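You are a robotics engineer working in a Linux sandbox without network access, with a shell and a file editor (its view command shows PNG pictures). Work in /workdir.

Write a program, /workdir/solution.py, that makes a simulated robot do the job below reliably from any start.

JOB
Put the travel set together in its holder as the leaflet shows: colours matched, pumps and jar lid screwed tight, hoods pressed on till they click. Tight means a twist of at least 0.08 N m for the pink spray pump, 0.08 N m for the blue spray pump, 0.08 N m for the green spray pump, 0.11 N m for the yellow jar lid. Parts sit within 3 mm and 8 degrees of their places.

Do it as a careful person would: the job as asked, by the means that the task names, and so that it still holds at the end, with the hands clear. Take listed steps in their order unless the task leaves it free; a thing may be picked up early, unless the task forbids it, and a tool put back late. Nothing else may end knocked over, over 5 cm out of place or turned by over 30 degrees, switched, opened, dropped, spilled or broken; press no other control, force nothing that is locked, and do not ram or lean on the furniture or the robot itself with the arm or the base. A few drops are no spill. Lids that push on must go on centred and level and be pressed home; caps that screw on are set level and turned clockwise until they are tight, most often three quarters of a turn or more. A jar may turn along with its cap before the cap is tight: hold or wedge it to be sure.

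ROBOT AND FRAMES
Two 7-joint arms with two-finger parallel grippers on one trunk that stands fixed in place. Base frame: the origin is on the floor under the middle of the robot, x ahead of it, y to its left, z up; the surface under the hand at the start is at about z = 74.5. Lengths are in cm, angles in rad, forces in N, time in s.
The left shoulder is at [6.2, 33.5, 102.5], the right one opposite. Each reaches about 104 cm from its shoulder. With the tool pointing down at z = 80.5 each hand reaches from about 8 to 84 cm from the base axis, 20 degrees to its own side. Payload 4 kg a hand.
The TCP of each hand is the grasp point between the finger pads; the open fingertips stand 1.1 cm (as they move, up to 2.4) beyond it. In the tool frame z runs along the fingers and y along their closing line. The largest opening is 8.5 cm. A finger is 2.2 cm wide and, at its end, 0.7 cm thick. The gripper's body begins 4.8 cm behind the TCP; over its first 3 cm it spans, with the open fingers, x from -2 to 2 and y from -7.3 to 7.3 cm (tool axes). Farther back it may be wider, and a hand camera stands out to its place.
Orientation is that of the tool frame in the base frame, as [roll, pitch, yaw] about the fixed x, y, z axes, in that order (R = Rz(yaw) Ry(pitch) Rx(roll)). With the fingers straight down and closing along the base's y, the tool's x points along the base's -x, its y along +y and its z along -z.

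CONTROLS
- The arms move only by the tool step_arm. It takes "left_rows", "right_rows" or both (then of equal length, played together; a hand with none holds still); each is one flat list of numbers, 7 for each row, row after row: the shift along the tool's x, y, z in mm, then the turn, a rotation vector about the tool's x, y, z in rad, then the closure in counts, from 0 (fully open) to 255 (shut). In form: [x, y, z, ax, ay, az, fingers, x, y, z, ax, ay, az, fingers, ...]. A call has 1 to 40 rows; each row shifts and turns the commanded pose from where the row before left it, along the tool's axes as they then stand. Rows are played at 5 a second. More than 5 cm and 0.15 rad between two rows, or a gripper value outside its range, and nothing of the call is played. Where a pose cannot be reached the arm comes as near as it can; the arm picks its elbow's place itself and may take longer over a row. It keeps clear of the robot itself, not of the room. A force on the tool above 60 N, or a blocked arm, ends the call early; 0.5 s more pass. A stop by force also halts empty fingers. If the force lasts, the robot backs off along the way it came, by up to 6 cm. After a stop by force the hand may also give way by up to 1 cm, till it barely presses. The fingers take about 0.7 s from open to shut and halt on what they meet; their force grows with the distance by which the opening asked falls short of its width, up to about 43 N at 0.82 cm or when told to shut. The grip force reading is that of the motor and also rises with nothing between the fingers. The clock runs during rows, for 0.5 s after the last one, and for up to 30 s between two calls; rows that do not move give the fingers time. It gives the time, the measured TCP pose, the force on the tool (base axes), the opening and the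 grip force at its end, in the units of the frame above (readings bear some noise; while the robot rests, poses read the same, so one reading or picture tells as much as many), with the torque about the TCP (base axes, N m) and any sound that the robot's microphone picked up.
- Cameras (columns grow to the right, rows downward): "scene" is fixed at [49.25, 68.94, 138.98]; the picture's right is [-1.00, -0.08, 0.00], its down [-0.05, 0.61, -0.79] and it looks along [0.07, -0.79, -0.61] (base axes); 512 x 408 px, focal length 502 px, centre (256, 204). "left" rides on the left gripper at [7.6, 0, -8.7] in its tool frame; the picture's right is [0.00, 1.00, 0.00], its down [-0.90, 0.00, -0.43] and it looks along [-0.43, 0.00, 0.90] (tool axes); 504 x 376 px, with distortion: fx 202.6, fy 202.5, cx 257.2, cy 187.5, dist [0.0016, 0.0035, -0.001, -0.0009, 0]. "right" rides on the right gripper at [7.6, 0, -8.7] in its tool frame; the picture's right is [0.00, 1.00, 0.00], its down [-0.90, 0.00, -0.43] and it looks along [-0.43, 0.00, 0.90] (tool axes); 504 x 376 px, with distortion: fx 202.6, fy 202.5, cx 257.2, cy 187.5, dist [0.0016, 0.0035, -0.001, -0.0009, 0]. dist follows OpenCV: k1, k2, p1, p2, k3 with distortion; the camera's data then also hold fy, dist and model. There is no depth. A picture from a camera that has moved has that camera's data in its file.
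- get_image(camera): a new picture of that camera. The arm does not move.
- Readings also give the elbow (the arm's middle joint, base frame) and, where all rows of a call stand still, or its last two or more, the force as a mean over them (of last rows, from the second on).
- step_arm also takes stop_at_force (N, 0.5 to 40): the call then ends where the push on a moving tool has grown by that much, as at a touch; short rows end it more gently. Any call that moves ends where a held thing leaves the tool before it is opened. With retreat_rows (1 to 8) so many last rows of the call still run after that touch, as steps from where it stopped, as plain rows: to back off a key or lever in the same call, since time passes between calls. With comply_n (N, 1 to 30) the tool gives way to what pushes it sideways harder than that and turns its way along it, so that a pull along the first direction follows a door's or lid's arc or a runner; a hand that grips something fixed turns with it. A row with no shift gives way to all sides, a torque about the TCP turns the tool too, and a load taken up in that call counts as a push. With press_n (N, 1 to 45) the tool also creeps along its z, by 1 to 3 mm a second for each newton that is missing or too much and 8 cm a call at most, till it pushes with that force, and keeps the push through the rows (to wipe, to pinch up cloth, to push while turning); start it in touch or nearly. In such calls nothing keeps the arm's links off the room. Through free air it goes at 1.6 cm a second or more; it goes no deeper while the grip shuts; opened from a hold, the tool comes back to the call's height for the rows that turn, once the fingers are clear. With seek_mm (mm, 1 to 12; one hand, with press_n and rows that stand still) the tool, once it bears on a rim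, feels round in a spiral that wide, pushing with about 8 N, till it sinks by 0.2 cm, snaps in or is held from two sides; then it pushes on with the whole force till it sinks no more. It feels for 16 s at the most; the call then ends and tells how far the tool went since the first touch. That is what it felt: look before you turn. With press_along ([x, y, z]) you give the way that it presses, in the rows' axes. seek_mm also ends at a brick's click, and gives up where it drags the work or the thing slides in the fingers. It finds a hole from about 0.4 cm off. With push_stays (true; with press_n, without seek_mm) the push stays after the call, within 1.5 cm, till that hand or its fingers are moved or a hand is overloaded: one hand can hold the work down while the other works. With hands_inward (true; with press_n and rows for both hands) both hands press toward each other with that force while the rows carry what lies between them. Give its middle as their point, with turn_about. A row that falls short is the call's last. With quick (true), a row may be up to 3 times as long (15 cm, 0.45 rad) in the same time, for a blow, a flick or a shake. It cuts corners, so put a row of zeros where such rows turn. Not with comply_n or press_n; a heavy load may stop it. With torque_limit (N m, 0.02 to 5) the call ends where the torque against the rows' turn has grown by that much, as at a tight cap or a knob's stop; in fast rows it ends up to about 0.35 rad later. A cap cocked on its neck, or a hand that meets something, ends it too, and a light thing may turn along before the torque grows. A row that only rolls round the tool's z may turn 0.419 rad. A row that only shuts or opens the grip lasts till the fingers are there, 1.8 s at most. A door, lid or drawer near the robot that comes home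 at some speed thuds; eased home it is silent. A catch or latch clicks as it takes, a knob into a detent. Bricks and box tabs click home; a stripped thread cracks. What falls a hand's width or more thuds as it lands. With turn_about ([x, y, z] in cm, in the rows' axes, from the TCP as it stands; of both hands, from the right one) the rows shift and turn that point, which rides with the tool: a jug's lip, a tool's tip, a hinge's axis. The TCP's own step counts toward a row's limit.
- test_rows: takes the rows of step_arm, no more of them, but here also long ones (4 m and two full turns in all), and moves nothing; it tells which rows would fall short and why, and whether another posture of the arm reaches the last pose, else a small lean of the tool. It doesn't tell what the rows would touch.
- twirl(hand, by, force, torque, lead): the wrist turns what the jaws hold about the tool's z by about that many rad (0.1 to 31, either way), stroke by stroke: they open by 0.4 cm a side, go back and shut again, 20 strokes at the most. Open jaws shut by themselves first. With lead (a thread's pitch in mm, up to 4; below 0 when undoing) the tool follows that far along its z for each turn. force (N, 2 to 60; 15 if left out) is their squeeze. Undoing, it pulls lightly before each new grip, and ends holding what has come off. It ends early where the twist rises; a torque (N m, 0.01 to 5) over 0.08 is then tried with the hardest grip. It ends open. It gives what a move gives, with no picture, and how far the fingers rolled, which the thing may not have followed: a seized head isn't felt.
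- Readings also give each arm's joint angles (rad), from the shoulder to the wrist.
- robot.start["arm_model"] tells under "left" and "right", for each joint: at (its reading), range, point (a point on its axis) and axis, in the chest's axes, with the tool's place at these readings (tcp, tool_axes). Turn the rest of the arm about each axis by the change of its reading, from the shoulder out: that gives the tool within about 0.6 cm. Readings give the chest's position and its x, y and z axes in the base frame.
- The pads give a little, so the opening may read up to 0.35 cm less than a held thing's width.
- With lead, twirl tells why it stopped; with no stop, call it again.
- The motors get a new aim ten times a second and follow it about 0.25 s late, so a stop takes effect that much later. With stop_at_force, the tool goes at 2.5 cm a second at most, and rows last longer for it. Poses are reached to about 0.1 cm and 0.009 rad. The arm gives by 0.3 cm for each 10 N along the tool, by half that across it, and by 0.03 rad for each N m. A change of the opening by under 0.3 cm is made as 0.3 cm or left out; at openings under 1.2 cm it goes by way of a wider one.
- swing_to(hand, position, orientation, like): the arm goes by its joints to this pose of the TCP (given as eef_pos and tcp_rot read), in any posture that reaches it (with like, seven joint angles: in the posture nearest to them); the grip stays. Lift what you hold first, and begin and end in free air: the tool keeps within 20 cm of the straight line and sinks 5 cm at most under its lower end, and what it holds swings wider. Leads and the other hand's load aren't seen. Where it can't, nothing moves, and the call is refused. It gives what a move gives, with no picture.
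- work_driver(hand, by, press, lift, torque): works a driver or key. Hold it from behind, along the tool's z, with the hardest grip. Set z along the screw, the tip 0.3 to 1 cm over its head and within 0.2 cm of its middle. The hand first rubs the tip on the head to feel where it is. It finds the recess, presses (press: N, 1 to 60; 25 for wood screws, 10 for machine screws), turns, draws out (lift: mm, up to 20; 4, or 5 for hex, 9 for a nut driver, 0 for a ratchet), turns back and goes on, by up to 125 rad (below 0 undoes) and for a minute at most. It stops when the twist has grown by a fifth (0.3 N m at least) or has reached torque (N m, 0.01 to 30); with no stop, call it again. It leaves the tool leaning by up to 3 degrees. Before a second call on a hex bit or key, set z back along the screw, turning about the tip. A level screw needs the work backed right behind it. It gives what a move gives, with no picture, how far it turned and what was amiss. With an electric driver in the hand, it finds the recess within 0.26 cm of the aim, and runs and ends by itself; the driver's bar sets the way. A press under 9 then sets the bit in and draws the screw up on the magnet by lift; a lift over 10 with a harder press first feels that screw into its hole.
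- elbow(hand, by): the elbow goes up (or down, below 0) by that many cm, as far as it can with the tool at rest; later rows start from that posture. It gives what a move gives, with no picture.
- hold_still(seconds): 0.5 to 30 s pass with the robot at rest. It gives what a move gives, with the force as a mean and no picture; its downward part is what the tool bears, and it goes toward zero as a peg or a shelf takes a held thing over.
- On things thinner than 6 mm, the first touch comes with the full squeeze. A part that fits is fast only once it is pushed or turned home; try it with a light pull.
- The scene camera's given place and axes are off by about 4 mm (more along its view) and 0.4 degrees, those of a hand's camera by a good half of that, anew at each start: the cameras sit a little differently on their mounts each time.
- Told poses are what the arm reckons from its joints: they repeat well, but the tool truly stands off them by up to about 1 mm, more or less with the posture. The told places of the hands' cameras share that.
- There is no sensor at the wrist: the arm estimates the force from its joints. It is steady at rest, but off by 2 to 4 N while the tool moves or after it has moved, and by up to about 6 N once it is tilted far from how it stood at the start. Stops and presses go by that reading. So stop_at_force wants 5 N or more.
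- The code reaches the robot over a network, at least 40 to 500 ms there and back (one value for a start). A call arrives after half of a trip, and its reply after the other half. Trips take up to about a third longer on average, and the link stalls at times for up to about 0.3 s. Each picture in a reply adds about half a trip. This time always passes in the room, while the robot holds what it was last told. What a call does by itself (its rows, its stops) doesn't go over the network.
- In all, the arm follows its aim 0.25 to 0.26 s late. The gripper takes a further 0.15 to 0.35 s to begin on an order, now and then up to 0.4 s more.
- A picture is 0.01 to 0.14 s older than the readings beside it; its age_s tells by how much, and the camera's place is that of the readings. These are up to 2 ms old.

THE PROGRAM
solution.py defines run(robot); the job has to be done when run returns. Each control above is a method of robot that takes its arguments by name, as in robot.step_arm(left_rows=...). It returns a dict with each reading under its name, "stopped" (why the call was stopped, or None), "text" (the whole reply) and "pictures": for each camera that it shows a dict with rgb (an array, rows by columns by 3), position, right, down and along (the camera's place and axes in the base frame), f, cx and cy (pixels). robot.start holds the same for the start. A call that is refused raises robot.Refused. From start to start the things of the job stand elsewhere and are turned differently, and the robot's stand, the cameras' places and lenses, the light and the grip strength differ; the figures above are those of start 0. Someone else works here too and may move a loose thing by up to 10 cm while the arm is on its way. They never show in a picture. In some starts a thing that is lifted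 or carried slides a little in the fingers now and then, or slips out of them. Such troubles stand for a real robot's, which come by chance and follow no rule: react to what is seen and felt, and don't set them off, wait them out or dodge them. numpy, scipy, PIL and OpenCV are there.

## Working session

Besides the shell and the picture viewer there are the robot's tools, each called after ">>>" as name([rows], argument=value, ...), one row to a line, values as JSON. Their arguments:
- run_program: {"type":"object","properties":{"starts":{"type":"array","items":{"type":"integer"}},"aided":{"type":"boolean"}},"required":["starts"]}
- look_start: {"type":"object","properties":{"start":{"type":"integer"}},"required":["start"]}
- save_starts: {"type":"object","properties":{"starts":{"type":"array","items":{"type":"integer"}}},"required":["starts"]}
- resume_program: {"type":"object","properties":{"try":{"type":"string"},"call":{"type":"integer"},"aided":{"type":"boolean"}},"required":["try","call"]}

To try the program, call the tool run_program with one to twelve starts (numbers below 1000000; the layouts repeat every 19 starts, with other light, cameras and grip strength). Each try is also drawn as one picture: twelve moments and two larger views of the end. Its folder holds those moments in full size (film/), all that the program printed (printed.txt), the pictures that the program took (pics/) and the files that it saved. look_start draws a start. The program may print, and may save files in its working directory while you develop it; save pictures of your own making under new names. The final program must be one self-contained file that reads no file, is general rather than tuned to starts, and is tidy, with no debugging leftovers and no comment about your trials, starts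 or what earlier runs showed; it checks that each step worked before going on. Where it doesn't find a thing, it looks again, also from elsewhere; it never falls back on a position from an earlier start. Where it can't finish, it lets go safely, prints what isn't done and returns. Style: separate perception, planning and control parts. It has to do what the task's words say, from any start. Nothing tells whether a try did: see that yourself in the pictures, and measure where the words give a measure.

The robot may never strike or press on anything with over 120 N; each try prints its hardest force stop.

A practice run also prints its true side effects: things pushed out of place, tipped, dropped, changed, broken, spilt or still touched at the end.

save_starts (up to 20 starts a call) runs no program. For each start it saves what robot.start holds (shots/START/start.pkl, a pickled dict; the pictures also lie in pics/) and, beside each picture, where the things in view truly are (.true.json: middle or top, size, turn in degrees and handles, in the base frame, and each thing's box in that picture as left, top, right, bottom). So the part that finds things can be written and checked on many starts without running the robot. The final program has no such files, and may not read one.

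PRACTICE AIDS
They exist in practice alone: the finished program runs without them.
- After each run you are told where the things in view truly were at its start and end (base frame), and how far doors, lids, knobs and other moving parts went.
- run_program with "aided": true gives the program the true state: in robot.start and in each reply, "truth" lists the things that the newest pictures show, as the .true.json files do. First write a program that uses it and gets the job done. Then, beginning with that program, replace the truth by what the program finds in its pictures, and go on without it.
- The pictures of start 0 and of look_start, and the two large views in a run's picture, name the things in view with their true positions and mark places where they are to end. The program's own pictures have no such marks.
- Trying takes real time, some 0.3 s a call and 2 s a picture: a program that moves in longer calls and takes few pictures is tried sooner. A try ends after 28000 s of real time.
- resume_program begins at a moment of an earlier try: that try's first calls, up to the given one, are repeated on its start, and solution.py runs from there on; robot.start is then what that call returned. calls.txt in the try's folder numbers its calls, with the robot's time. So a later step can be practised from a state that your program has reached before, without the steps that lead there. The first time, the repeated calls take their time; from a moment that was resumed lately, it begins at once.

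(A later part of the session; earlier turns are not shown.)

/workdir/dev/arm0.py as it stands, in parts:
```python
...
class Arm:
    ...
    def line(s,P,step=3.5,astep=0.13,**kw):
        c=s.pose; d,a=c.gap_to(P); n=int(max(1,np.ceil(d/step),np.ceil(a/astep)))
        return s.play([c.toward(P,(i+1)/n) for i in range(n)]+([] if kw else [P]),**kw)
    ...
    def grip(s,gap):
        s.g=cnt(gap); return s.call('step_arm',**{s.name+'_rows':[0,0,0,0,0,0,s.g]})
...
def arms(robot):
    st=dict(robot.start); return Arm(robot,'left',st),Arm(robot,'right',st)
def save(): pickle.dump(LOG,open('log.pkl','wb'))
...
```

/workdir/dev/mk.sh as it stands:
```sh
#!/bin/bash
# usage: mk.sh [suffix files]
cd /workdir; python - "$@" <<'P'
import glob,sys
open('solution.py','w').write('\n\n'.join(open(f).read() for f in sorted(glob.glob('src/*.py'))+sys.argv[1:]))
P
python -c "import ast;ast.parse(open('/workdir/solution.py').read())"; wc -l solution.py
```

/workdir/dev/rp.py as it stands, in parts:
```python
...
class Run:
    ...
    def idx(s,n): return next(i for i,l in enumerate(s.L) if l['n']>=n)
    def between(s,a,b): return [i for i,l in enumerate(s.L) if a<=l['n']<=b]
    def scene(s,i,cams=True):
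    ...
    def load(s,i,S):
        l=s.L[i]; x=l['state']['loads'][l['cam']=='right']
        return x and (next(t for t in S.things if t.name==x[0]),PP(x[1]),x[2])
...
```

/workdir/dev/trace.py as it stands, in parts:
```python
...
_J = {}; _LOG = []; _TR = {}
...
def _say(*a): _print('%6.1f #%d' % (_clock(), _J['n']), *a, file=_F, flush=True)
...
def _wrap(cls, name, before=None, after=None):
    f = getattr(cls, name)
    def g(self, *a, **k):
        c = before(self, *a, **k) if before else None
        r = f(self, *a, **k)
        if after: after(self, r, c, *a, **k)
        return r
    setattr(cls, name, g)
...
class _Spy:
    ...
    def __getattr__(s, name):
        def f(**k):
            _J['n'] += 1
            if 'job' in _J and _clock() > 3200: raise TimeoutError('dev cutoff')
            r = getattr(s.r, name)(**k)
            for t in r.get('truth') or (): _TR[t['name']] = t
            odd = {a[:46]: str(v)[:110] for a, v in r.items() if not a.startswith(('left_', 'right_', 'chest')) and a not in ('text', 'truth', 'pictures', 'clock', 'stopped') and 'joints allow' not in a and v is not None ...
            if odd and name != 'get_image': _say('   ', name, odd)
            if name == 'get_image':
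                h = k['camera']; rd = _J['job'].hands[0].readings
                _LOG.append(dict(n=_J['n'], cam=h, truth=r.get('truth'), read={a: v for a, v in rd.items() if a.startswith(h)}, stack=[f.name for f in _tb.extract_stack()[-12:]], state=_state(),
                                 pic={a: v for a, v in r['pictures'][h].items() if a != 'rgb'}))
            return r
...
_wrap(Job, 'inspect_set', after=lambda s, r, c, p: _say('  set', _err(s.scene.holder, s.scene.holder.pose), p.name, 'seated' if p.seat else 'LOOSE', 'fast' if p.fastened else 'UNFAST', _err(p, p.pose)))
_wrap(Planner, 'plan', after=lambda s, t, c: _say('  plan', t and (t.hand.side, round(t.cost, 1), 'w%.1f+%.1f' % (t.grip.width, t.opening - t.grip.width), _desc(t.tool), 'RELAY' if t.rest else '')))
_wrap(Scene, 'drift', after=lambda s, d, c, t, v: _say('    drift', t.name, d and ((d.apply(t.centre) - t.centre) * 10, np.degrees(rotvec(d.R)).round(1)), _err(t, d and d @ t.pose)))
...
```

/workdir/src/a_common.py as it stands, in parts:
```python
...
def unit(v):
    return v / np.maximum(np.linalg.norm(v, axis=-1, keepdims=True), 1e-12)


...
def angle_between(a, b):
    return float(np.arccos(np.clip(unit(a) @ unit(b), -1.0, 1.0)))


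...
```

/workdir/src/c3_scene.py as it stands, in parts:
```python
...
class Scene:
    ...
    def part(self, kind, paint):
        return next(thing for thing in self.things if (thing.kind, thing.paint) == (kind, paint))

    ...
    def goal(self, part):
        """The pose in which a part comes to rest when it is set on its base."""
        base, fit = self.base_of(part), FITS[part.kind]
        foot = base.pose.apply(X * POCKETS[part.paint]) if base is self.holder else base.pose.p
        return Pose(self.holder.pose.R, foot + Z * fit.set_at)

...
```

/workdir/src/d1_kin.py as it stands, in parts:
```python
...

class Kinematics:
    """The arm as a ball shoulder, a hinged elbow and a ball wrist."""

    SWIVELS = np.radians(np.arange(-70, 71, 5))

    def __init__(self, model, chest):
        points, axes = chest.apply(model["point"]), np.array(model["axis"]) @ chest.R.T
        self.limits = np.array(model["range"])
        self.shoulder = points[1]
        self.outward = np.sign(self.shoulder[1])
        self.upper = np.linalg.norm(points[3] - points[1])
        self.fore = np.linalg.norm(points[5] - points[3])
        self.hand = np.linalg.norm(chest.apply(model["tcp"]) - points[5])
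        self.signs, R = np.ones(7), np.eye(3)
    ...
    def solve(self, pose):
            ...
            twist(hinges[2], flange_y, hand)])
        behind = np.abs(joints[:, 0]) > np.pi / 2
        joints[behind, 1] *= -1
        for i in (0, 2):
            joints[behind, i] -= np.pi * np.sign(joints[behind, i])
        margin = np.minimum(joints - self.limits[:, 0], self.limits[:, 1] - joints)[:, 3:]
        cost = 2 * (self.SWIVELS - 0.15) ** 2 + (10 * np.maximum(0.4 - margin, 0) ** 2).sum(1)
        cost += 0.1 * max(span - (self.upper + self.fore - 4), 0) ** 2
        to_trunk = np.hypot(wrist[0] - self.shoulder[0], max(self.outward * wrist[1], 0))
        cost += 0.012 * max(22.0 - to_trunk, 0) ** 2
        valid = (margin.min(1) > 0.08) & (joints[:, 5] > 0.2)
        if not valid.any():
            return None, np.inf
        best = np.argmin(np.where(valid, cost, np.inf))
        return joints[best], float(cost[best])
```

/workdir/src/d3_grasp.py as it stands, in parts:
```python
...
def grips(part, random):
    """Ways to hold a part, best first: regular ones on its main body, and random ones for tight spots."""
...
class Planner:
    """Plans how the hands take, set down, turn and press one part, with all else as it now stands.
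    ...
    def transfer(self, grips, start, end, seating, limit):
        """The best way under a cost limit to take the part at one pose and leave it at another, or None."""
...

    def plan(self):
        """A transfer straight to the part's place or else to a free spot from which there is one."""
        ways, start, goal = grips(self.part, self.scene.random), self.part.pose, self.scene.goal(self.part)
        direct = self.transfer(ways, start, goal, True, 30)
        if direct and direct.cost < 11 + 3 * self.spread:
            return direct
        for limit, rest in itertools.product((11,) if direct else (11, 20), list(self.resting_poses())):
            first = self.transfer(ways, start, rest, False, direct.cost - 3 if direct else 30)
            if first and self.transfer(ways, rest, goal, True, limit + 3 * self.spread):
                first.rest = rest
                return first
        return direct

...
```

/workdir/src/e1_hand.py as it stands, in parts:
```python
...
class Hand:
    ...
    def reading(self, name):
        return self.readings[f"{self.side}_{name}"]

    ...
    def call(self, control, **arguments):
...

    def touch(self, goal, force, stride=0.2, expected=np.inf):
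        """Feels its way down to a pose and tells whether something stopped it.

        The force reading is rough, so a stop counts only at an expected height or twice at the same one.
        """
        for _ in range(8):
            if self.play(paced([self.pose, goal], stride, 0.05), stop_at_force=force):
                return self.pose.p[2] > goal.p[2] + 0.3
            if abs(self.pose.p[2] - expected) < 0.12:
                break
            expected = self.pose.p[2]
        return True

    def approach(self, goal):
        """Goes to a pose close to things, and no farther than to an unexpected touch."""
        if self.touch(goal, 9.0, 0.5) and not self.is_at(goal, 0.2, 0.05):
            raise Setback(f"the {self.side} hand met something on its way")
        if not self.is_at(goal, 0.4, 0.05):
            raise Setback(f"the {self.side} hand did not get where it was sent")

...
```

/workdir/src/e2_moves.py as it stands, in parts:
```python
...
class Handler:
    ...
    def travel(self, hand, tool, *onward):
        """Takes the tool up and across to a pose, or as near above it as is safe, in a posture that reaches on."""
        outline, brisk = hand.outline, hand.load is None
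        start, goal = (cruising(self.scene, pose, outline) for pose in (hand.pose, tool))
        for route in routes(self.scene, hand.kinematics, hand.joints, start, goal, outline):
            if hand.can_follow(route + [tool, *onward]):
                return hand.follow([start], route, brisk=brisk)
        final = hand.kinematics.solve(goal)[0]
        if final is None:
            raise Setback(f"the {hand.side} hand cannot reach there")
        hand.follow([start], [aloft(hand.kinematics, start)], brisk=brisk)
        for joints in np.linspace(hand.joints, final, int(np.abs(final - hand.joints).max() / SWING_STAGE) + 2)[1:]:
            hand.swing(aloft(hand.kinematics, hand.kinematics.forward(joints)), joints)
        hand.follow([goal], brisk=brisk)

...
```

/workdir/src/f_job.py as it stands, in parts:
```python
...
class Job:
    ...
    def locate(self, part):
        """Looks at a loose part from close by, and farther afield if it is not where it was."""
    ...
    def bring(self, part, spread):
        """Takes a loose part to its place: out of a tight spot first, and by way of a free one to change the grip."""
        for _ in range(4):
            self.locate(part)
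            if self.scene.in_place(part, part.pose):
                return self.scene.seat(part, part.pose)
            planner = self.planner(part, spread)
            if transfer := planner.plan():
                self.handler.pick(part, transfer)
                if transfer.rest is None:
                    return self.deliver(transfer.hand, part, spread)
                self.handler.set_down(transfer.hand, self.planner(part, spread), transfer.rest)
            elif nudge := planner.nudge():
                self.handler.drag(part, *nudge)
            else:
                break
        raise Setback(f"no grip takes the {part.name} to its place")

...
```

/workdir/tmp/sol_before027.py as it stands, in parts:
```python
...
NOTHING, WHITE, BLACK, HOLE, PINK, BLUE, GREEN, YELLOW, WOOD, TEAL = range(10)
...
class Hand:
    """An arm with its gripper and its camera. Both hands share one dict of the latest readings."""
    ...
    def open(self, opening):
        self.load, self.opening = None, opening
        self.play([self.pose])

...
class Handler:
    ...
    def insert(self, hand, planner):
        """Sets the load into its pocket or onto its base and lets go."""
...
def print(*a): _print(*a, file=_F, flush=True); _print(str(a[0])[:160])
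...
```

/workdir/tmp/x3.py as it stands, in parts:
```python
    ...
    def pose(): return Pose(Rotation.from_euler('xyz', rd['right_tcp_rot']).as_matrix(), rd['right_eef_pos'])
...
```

```bash
cd /workdir && ls dev; cat > tmp/pl.py <<'E'
import sys; sys.path.insert(0,'/workdir/dev')
from rp import *
START=pickle.load(open('/workdir/shots/0/start.pkl','rb'))
def hands_at(R,i):
    rd=dict(START); hs=[Hand(None,s,rd) for s in ('left','right')]
    for h,p in zip(hs,R.L[i]['state']['parked']): h.parked=p
    return hs
def desc(t): return t and (t.hand.side,round(t.cost,1),'w%.1f'%t.grip.width,'tilt %.0f yaw %.0f'%(np.degrees(angle_between(t.tool.axis,-Z)),np.degrees(t.tool.yaw)),t.rest and (t.rest.p,t.rest.axis))
if __name__=='__main__':
    R=Run('027_start119'); i=R.idx(316); S=R.scene(i); p=S.part('pump',PINK); print(p.pose.p,p.pose.axis)
    for k in range(3):
        P=Planner(S,hands_at(R,i),p,0.0); ways=grips(p,S.random); goal=S.goal(p)
        print('direct',desc(P.transfer(ways,p.pose,goal,True,30)))
        t=P.plan(); print('plan',desc(t))
        if t.rest: print('  2nd',desc(P.transfer(ways,t.rest,goal,True,30)))
E
python tmp/pl.py | sed 's/np.float64//g; s/array//g'
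```

```text
arm0.py
base.py
cam.py
collect.py
data.py
dims.py
e1.py
e2.py
e3.py
e4.py
e5.py
e6.py
e7.py
ih.py
ih2.py
loc.py
mk.sh
ov.py
pl.py
rp.py
sc.py
show.py
trace.py
tw.py
view.py
x1.py
[50.6  -8.95 75.76] [-1.   -0.01 -0.  ]
direct ('left', (10.5), 'w2.5', 'tilt 30 yaw 0', None)
plan ('left', (10.5), 'w2.5', 'tilt 30 yaw 0', None)
direct ('left', (10.5), 'w2.5', 'tilt 30 yaw 0', None)
plan ('left', (10.5), 'w2.5', 'tilt 30 yaw 0', None)
direct ('left', (10.5), 'w2.5', 'tilt 30 yaw 0', None)
plan ('left', (10.5), 'w2.5', 'tilt 30 yaw 0', None)
```

```bash
cd /workdir && cp -r src tmp/src_027 && python - <<'E'
def sub(p,a,b):
    s=open(p).read(); assert s.count(a)==1,(p,a); open(p,'w').write(s.replace(a,b))
sub('src/d1_kin.py','''class Kinematics:
''','''MAST = np.array([-5.0, 0.0])
MAST_ROOM = 15.0


def crowding_of_mast(elbows):
    """How far elbows reach into the room that is left around the mast between the robot's arms."""
    return np.maximum(MAST_ROOM - np.linalg.norm(np.asarray(elbows)[..., :2] - MAST, axis=-1), 0)


class Kinematics:
''')
sub('src/d1_kin.py','''    SWIVELS = np.radians(np.arange(-70, 71, 5))
''','''    SWIVELS = np.radians(np.arange(-70, 71, 5))
    INWARD_DRIFT = np.radians(36)  # how far the arm may let its elbow swing in from the highest place
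''')
sub('src/d1_kin.py','''        to_trunk = np.hypot(wrist[0] - self.shoulder[0], max(self.outward * wrist[1], 0))
        cost += 0.012 * max(22.0 - to_trunk, 0) ** 2
''','''        cost += 0.04 * crowding_of_mast(self.shoulder + self.upper * upper[self.SWIVELS > -self.INWARD_DRIFT]).max() ** 2
''')
sub('src/d3_grasp.py','''    def plan(self):
        """A transfer straight to the part's place or else to a free spot from which there is one."""
''','''    def plan(self, moves):
        """A transfer straight to the part's place or else to a free spot from which there is one.

        The more moves the part has had already, the more awkward a straight transfer may be.
        """
''')
sub('src/d3_grasp.py','direct.cost < 11 + 3 * self.spread:','direct.cost < 11 + 3 * (self.spread + moves):')
sub('src/f_job.py','''        for _ in range(4):
            self.locate(part)''','''        for moves in range(4):
            self.locate(part)''')
sub('src/f_job.py','planner.plan():','planner.plan(moves):')
E
cat > tmp/el3.py <<'E'
import sys; sys.path.insert(0,'/workdir/dev'); sys.path.insert(0,'/workdir/tmp')
from pl import *
k=Hand(None,'left',dict(START)).kinematics; print(k.upper,k.fore,k.hand)
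def cost(w):
    span=np.linalg.norm(w-k.shoulder); line=(w-k.shoulder)/span; up=unit(Z-line*line[2]); out=np.cross(up,line)
    al=(k.upper**2-k.fore**2+span**2)/(2*span); S=k.SWIVELS[k.SWIVELS>-k.INWARD_DRIFT]
    e=k.shoulder+al*line+np.sqrt(max(k.upper**2-al*al,0))*(np.outer(np.cos(S),up)+np.outer(np.sin(S),out))
    return 0.04*crowding_of_mast(e).max()**2, 0.012*max(22-np.hypot(w[0]-6.2,max(w[1],0)),0)**2, span
for z in (100,112):
    print('z',z,' x:',list(range(8,40,4)))
    for y in range(-24,20,5): print('%4d'%y,' '.join('%4.1f/%3.1f'%cost(np.array([x,y,z]))[:2] if cost(np.array([x,y,z]))[2]>27 else '    -   ' for x in range(8,40,4)))
E
python tmp/el3.py
```

```text
42.07586236564616 31.44439943441935 30.95001453957888
z 100  x: [8, 12, 16, 20, 24, 28, 32, 36]
 -24  5.5/4.9  4.4/3.1  2.7/1.8  1.2/0.8  0.3/0.2  0.0/0.0  0.0/0.0  0.0/0.0
 -19  7.1/4.9  6.0/3.1  4.0/1.8  2.0/0.8  0.7/0.2  0.1/0.0  0.0/0.0  0.0/0.0
 -14  7.9/4.9  7.4/3.1  5.1/1.8  2.7/0.8  1.0/0.2  0.2/0.0  0.0/0.0  0.0/0.0
  -9  7.8/4.9  7.9/3.1  6.0/1.8  3.1/0.8  1.2/0.2  0.2/0.0  0.0/0.0  0.0/0.0
  -4  6.8/4.9  7.7/3.1  6.2/1.8  3.1/0.8  1.1/0.2  0.1/0.0  0.0/0.0  0.0/0.0
   1  6.3/4.8  7.6/3.1  5.8/1.8  2.6/0.8  0.7/0.2  0.0/0.0  0.0/0.0  0.0/0.0
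   6  6.5/3.0  8.6/2.2  4.5/1.3  1.6/0.6  0.2/0.1  0.0/0.0  0.0/0.0  0.0/0.0
  11     -        -        -        -     0.0/0.0  0.0/0.0  0.0/0.0  0.0/0.0
  16     -        -        -        -        -     0.0/0.0  0.0/0.0  0.0/0.0
z 112  x: [8, 12, 16, 20, 24, 28, 32, 36]
 -24  8.1/4.9  6.8/3.1  4.3/1.8  2.3/0.8  0.9/0.2  0.1/0.0  0.0/0.0  0.0/0.0
 -19  5.3/4.9  6.6/3.1  5.5/1.8  3.4/0.8  1.6/0.2  0.4/0.0  0.0/0.0  0.0/0.0
 -14  3.2/4.9  4.5/3.1  5.1/1.8  3.9/0.8  2.1/0.2  0.8/0.0  0.1/0.0  0.0/0.0
  -9  1.7/4.9  2.8/3.1  3.9/1.8  3.6/0.8  2.3/0.2  0.9/0.0  0.1/0.0  0.0/0.0
  -4  0.6/4.9  1.6/3.1  2.7/1.8  2.9/0.8  2.0/0.2  0.9/0.0  0.1/0.0  0.0/0.0
   1  0.1/4.8  0.8/3.1  1.7/1.8  2.1/0.8  1.5/0.2  0.6/0.0  0.0/0.0  0.0/0.0
   6  0.0/3.0  0.3/2.2  1.1/1.3  1.4/0.6  1.0/0.1  0.3/0.0  0.0/0.0  0.0/0.0
  11     -        -        -     0.9/0.2  0.5/0.0  0.0/0.0  0.0/0.0  0.0/0.0
  16     -        -        -        -        -     0.0/0.0  0.0/0.0  0.0/0.0
```

```bash
cd /workdir && python - <<'E'
def sub(p,a,b):
    s=open(p).read(); assert s.count(a)==1,(p,a); open(p,'w').write(s.replace(a,b))
sub('src/d1_kin.py','''        cost += 0.04 * crowding_of_mast(self.shoulder + self.upper * upper[self.SWIVELS > -self.INWARD_DRIFT]).max() ** 2
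''','''        to_trunk = np.hypot(wrist[0] - self.shoulder[0], max(self.outward * wrist[1], 0))
        elbows = self.shoulder + self.upper * upper[self.SWIVELS > -self.INWARD_DRIFT]
        cost += 0.012 * max(22.0 - to_trunk, 0) ** 2 + 0.04 * crowding_of_mast(elbows).max() ** 2
''')
sub('src/e1_hand.py','''    def touch(self, goal, force''','''    def mind_elbow(self):
        """Raises the elbow if it has swung in close to the mast."""
        if crowding_of_mast(self.reading("elbow")) > 0:
            self.call("elbow", hand=self.side, by=20)

    def touch(self, goal, force''')
sub('src/e1_hand.py','''        if self.touch(goal, 9.0, 0.5) and''','''        self.mind_elbow()
        if self.touch(goal, 9.0, 0.5) and''')
sub('src/e2_moves.py','''        outline, brisk = hand.outline, hand.load is None
''','''        hand.mind_elbow()
        outline, brisk = hand.outline, hand.load is None
''')
s=open('dev/trace.py').read()
s=s.replace("odd = {a[:46]:","odd = {a[:70]:")
s=s.replace("            if odd and name != 'get_image':","""            if name == 'elbow': _say('    ELBOW', k['hand'], _J['job'].hands[0].readings[k['hand'] + '_elbow'], '->', r[k['hand'] + '_elbow'], 'tcp', np.subtract(r[k['hand'] + '_eef_pos'], _J['job'].hands[0].readings[k['hand'] + '_eef_pos'])); odd = {a: v for a, v in odd.items() if 'out of reach' not in a}
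            for h in ('left', 'right'):
                e = r.get(h + '_elbow')
                if e is not None and name == 'step_arm' and np.hypot(e[0] + 5, e[1]) < 11: _say('    nearmast', h, e, [f.name for f in _tb.extract_stack()[-9:-2] if f.name != 'g'])
            if odd and name != 'get_image':""")
s=s.replace("_wrap(Planner, 'plan', after=lambda s, t, c:","_wrap(Planner, 'plan', after=lambda s, t, c, *a:")
open('dev/trace.py','w').write(s)
E
sed -n '/== pink hood/,/== blue hood/p' runs/027_start105/trace.txt | grep -v "drift\|in hand" | sed 's/np.float64//g; s/array//g' | cut -c1-150 | head -12;  sed -n '/== pink pump/,/== blue pump/p' runs/027_start112/trace.txt | grep -v "drift\|in hand\|twist" | sed 's/np.float64//g; s/array//g' | cut -c1-150 | head -22; grep -n "#42[0-9]\|#43[0-9]" runs/027_start118/trace.txt | sed 's/np.float64//g; s/array//g' | cut -c1-170
```

```text
1033.3 #568 == pink hood 0.0
1045.4 #577   located [ 63.8 -34.6  76.6] [-0. -0. -1.] 
1045.4 #577   plan None
1045.4 #577   NUDGE None
1045.4 #577   !! setback no grip takes the pink hood to its place ['_run_code', '<module>', 'run', 'run', 'assemble', 'advance', 'bring']
pink hood: no grip takes the pink hood to its place
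1061.1 #586   set  blue hood LOOSE UNFAST 
1061.1 #586 == blue hood 0.0
1277.5 #724 == pink hood 0.6
1290.0 #733   located [ 63.81 -34.62  76.6 ] [0. 0. 1.] 
1290.0 #733   plan ('right', (9.6), 'w2.3+1.9', 'tilt 12 yaw 178', '')
1325.1 #750     feel tilt 12 yaw -1
 427.6 #244 == pink pump 0.0
 446.9 #255   located [ 42.71 -28.53  76.56] [ 0.02 -1.   -0.  ] 
 446.9 #255   plan None
 446.9 #255   NUDGE ('right', ([ 41.68, -28.3 ,  80.17]), 'tilt 0 yaw -4', ([-2.38, -0.31,  0.  ]))
 466.7 #264     touch True left [0.02 0.04 1.01] F [1.7, -0.3, 1.6]
 484.0 #275   located [ 42.2  -28.57  76.56] [ 0.04 -1.   -0.  ] 
 484.0 #275   plan None
 484.0 #275   NUDGE ('right', ([ 41.67, -28.38,  80.19]), 'tilt 0 yaw -4', ([-2.38,  0.31,  0.  ]))
 503.9 #284     touch True left [0.02 0.04 1.04] F [0.7, -0.8, 0.2]
 520.6 #295   located [ 40.72 -28.57  76.56] [ 0.02 -1.   -0.  ] 
 520.6 #295   plan ('right', (14.4), 'w0.4+0.7', 'tilt 39 yaw 104', 'RELAY')
 562.3 #313     touch True left [-0.02  0.01  0.69] F [0.0, -2.7, 2.9]
 566.5 #316     test_rows {'right hand would fall short': 'row 8, 9, 10, 11, 12 (row 8: joint 6, 7 at its end (1 is at the shoulder); short by 0.8 cm 
 581.9 #325   located [39.5  -1.29 75.76] [-1.  0. -0.] 
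 581.9 #325   plan ('right', (7.9), 'w2.5+1.9', 'tilt 30 yaw -0', '')
 613.3 #342     feel tilt 60 yaw -46
 629.0 #347     touch True left [-0.02 -0.02  1.27] F [-0.4, 1.8, 3.0]
 632.2 #350     test_rows {'right hand would fall short': 'row 8, 9, 10, 11, 12, 13, 14 (row 8: joint 7 at its end (1 is at the shoulder); short by 0.
 649.1 #361     step_arm {'right hand out of reach, approached as far as ': 'row 25 (row 25: joint 5, 7 at its end (1 is at the shoulder); short by 0.
 669.6 #369     step_arm {'right hand out of reach, approached as far as ': 'row 25 (row 25: joint 5, 7 at its end (1 is at the shoulder); short by 0.
 687.7 #377     step_arm {'right hand out of reach, approached as far as ': 'row 25 (row 25: joint 5, 7 at its end (1 is at the shoulder); short by 0.
 705.8 #385     step_arm {'right hand out of reach, approached as far as ': 'row 25 (row 25: joint 5, 7 at its end (1 is at the shoulder); short by 0.
103: 613.0 #422     in hand None pred  fit 
104: 617.6 #425     in hand None pred  fit 
105: 617.6 #426     step_arm {'stopped in row 21 (right hand)': 'the held thing left the tool; the commanded pose is now the measured one'}
106: 622.3 #426   !! setback the blue pump slipped out of the fingers ['bring', 'set_down', 'approach', 'touch', 'play', 'call', 'lose_load']
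108: 630.6 #435     seated? green bottle px 737 share 0.54 [-0.84  0.26 -0.07] tilt 0.9
109: 630.6 #435     seated? yellow jar px 251 share 0.52 [ 0.13 -0.13  0.45] tilt 0.7
110: 630.6 #435   set  green pump LOOSE UNFAST 
111: 630.6 #435 == green pump 0.0
```

```bash
cd /workdir && python - <<'E'
import sys; sys.path.insert(0,'/workdir/dev')
from rp import *
from PIL import Image
R=Run('027_start118'); I=R.between(412,432); ims=[]
for i in I:
    l=R.L[i]; h=l['cam']; r=l['read']; print(l['n'],h,l['stack'][-3:-1],r[h+'_eef_pos'],r[h+'_finger_gap'])
    ims.append(loadim(R.files[i]))
ims=(ims+[0*ims[0]]*6)[:6]
Image.fromarray(np.vstack([np.hstack(ims[:3]),np.hstack(ims[3:])])).save('tmp/a.png')
E
grep -n "blue pump\|located" runs/027_start118/trace.txt | sed -n '12,26p' | cut -c1-140
```

```text
413 right ['look', 'call'] [47.15, -47.51, 90.59] 3.24
415 right ['look', 'call'] [47.07, -47.63, 80.98] 3.24
422 right ['look', 'call'] [47.03, -47.46, 91.08] 2.52
425 right ['look', 'call'] [46.17, -2.22, 91.06] 2.52
429 right ['look', 'call'] [28.25, -1.05, 90.41] 8.52
432 right ['look', 'call'] [39.44, -1.01, 90.44] 8.52
106: 622.3 #426   !! setback the blue pump slipped out of the fingers ['bring', 'set_down', 'approach', 'touch', 'play', 'call', 'lose_load'
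107:blue pump: the blue pump slipped out of the fingers
112: 640.3 #444   located [ 47.35 -19.82  75.76] [-0.01  1.   -0.  ] 
135: 795.9 #535 == blue pump 0.6
136: 805.9 #544   located [47.75 -1.14 75.76] [-0.72 -0.69  0.  ] 
138: 813.1 #547     drift blue pump (array([ 0.65, -0.15, -0.06]), array([-0. ,  0. , -0.9])) 
139: 817.8 #549     drift blue pump (array([ 0.63, -0.43, -0.17]), array([-0.,  0., -1.])) 
158: 968.0 #643     seated? blue pump px 1175 share 0.92 [-0.35 -0.09 -5.39] tilt 0.8
159: 968.0 #643   set  blue pump seated fast 
161: 978.4 #652   located [ 55.57 -21.45  75.65] [ 0.33  0.94 -0.  ] 
180:1045.4 #705   located [ 45.38 -34.2   76.45] [-0.01  0.01  1.  ] 
196:1097.4 #748   located [ 37.58 -46.97  75.8 ] [0. 0. 1.] 
214:1165.7 #803   located [44.58 36.37 75.79] [0.02 0.38 0.92] 
```

View /workdir/tmp/a.png

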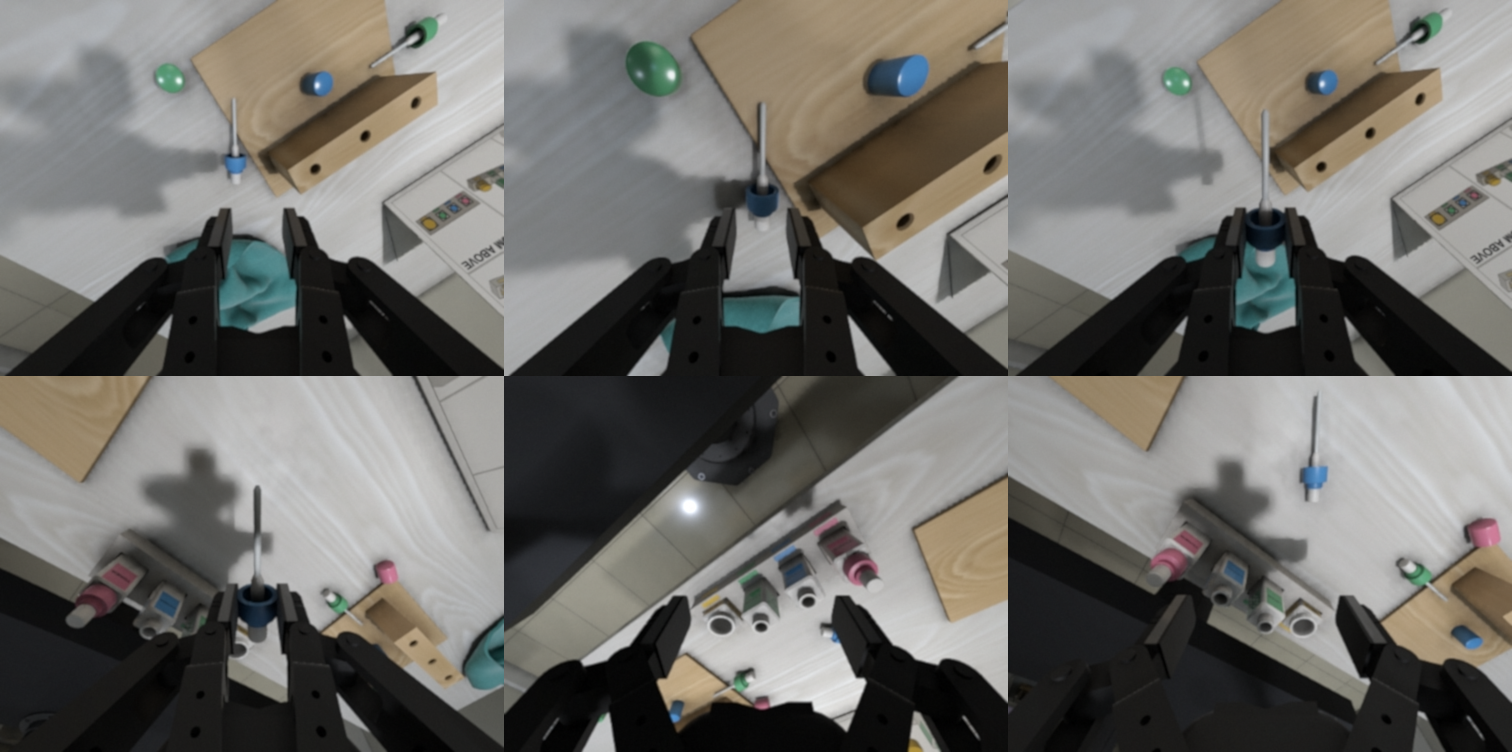

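```bash
cd /workdir && dev/mk.sh dev/trace.py && python - <<'E'
import sys; sys.path.insert(0,'/workdir/dev'); sys.path.insert(0,'/workdir/tmp')
from pl import *
for run,n,kind,paint in (('027_start102',553,'pump',GREEN),('027_start102',582,'pump',GREEN),('020_start8',134,'bottle',BLUE),('027_start119',254,'pump',PINK)):
    R=Run(run); i=R.idx(n); S=R.scene(i); p=S.part(kind,paint); t0=time.process_time()
    P=Planner(S,hands_at(R,i),p,0.0); t=P.plan(0); print(run,n,desc(t),'%.1fs'%(time.process_time()-t0))
    if t.rest: print('  2nd',desc(P.transfer(grips(p,S.random),t.rest,S.goal(p),True,30)))
E
```

```text
2377 solution.py
027_start102 553 ('right', np.float64(4.7), 'w2.5', 'tilt 0 yaw 9', (array([37.  ,  0.09, 75.76]), array([-0.74, -0.68,  0.  ]))) 3.5s
  2nd ('right', np.float64(8.4), 'w2.5', 'tilt 30 yaw 42', None)
027_start102 582 ('right', np.float64(4.7), 'w2.5', 'tilt 15 yaw 0', (array([37.  ,  0.09, 75.76]), array([-0.74, -0.68,  0.  ]))) 3.5s
  2nd ('right', np.float64(8.4), 'w2.5', 'tilt 30 yaw 42', None)
020_start8 134 ('left', np.float64(7.1), 'w3.2', 'tilt 30 yaw -153', None) 1.4s
027_start119 254 ('right', np.float64(5.4), 'w2.5', 'tilt 15 yaw 140', (array([50.65, -9.  , 75.76]), array([-1.,  0.,  0.]))) 2.9s
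  2nd ('left', np.float64(11.4), 'w2.5', 'tilt 30 yaw -0', None)
```

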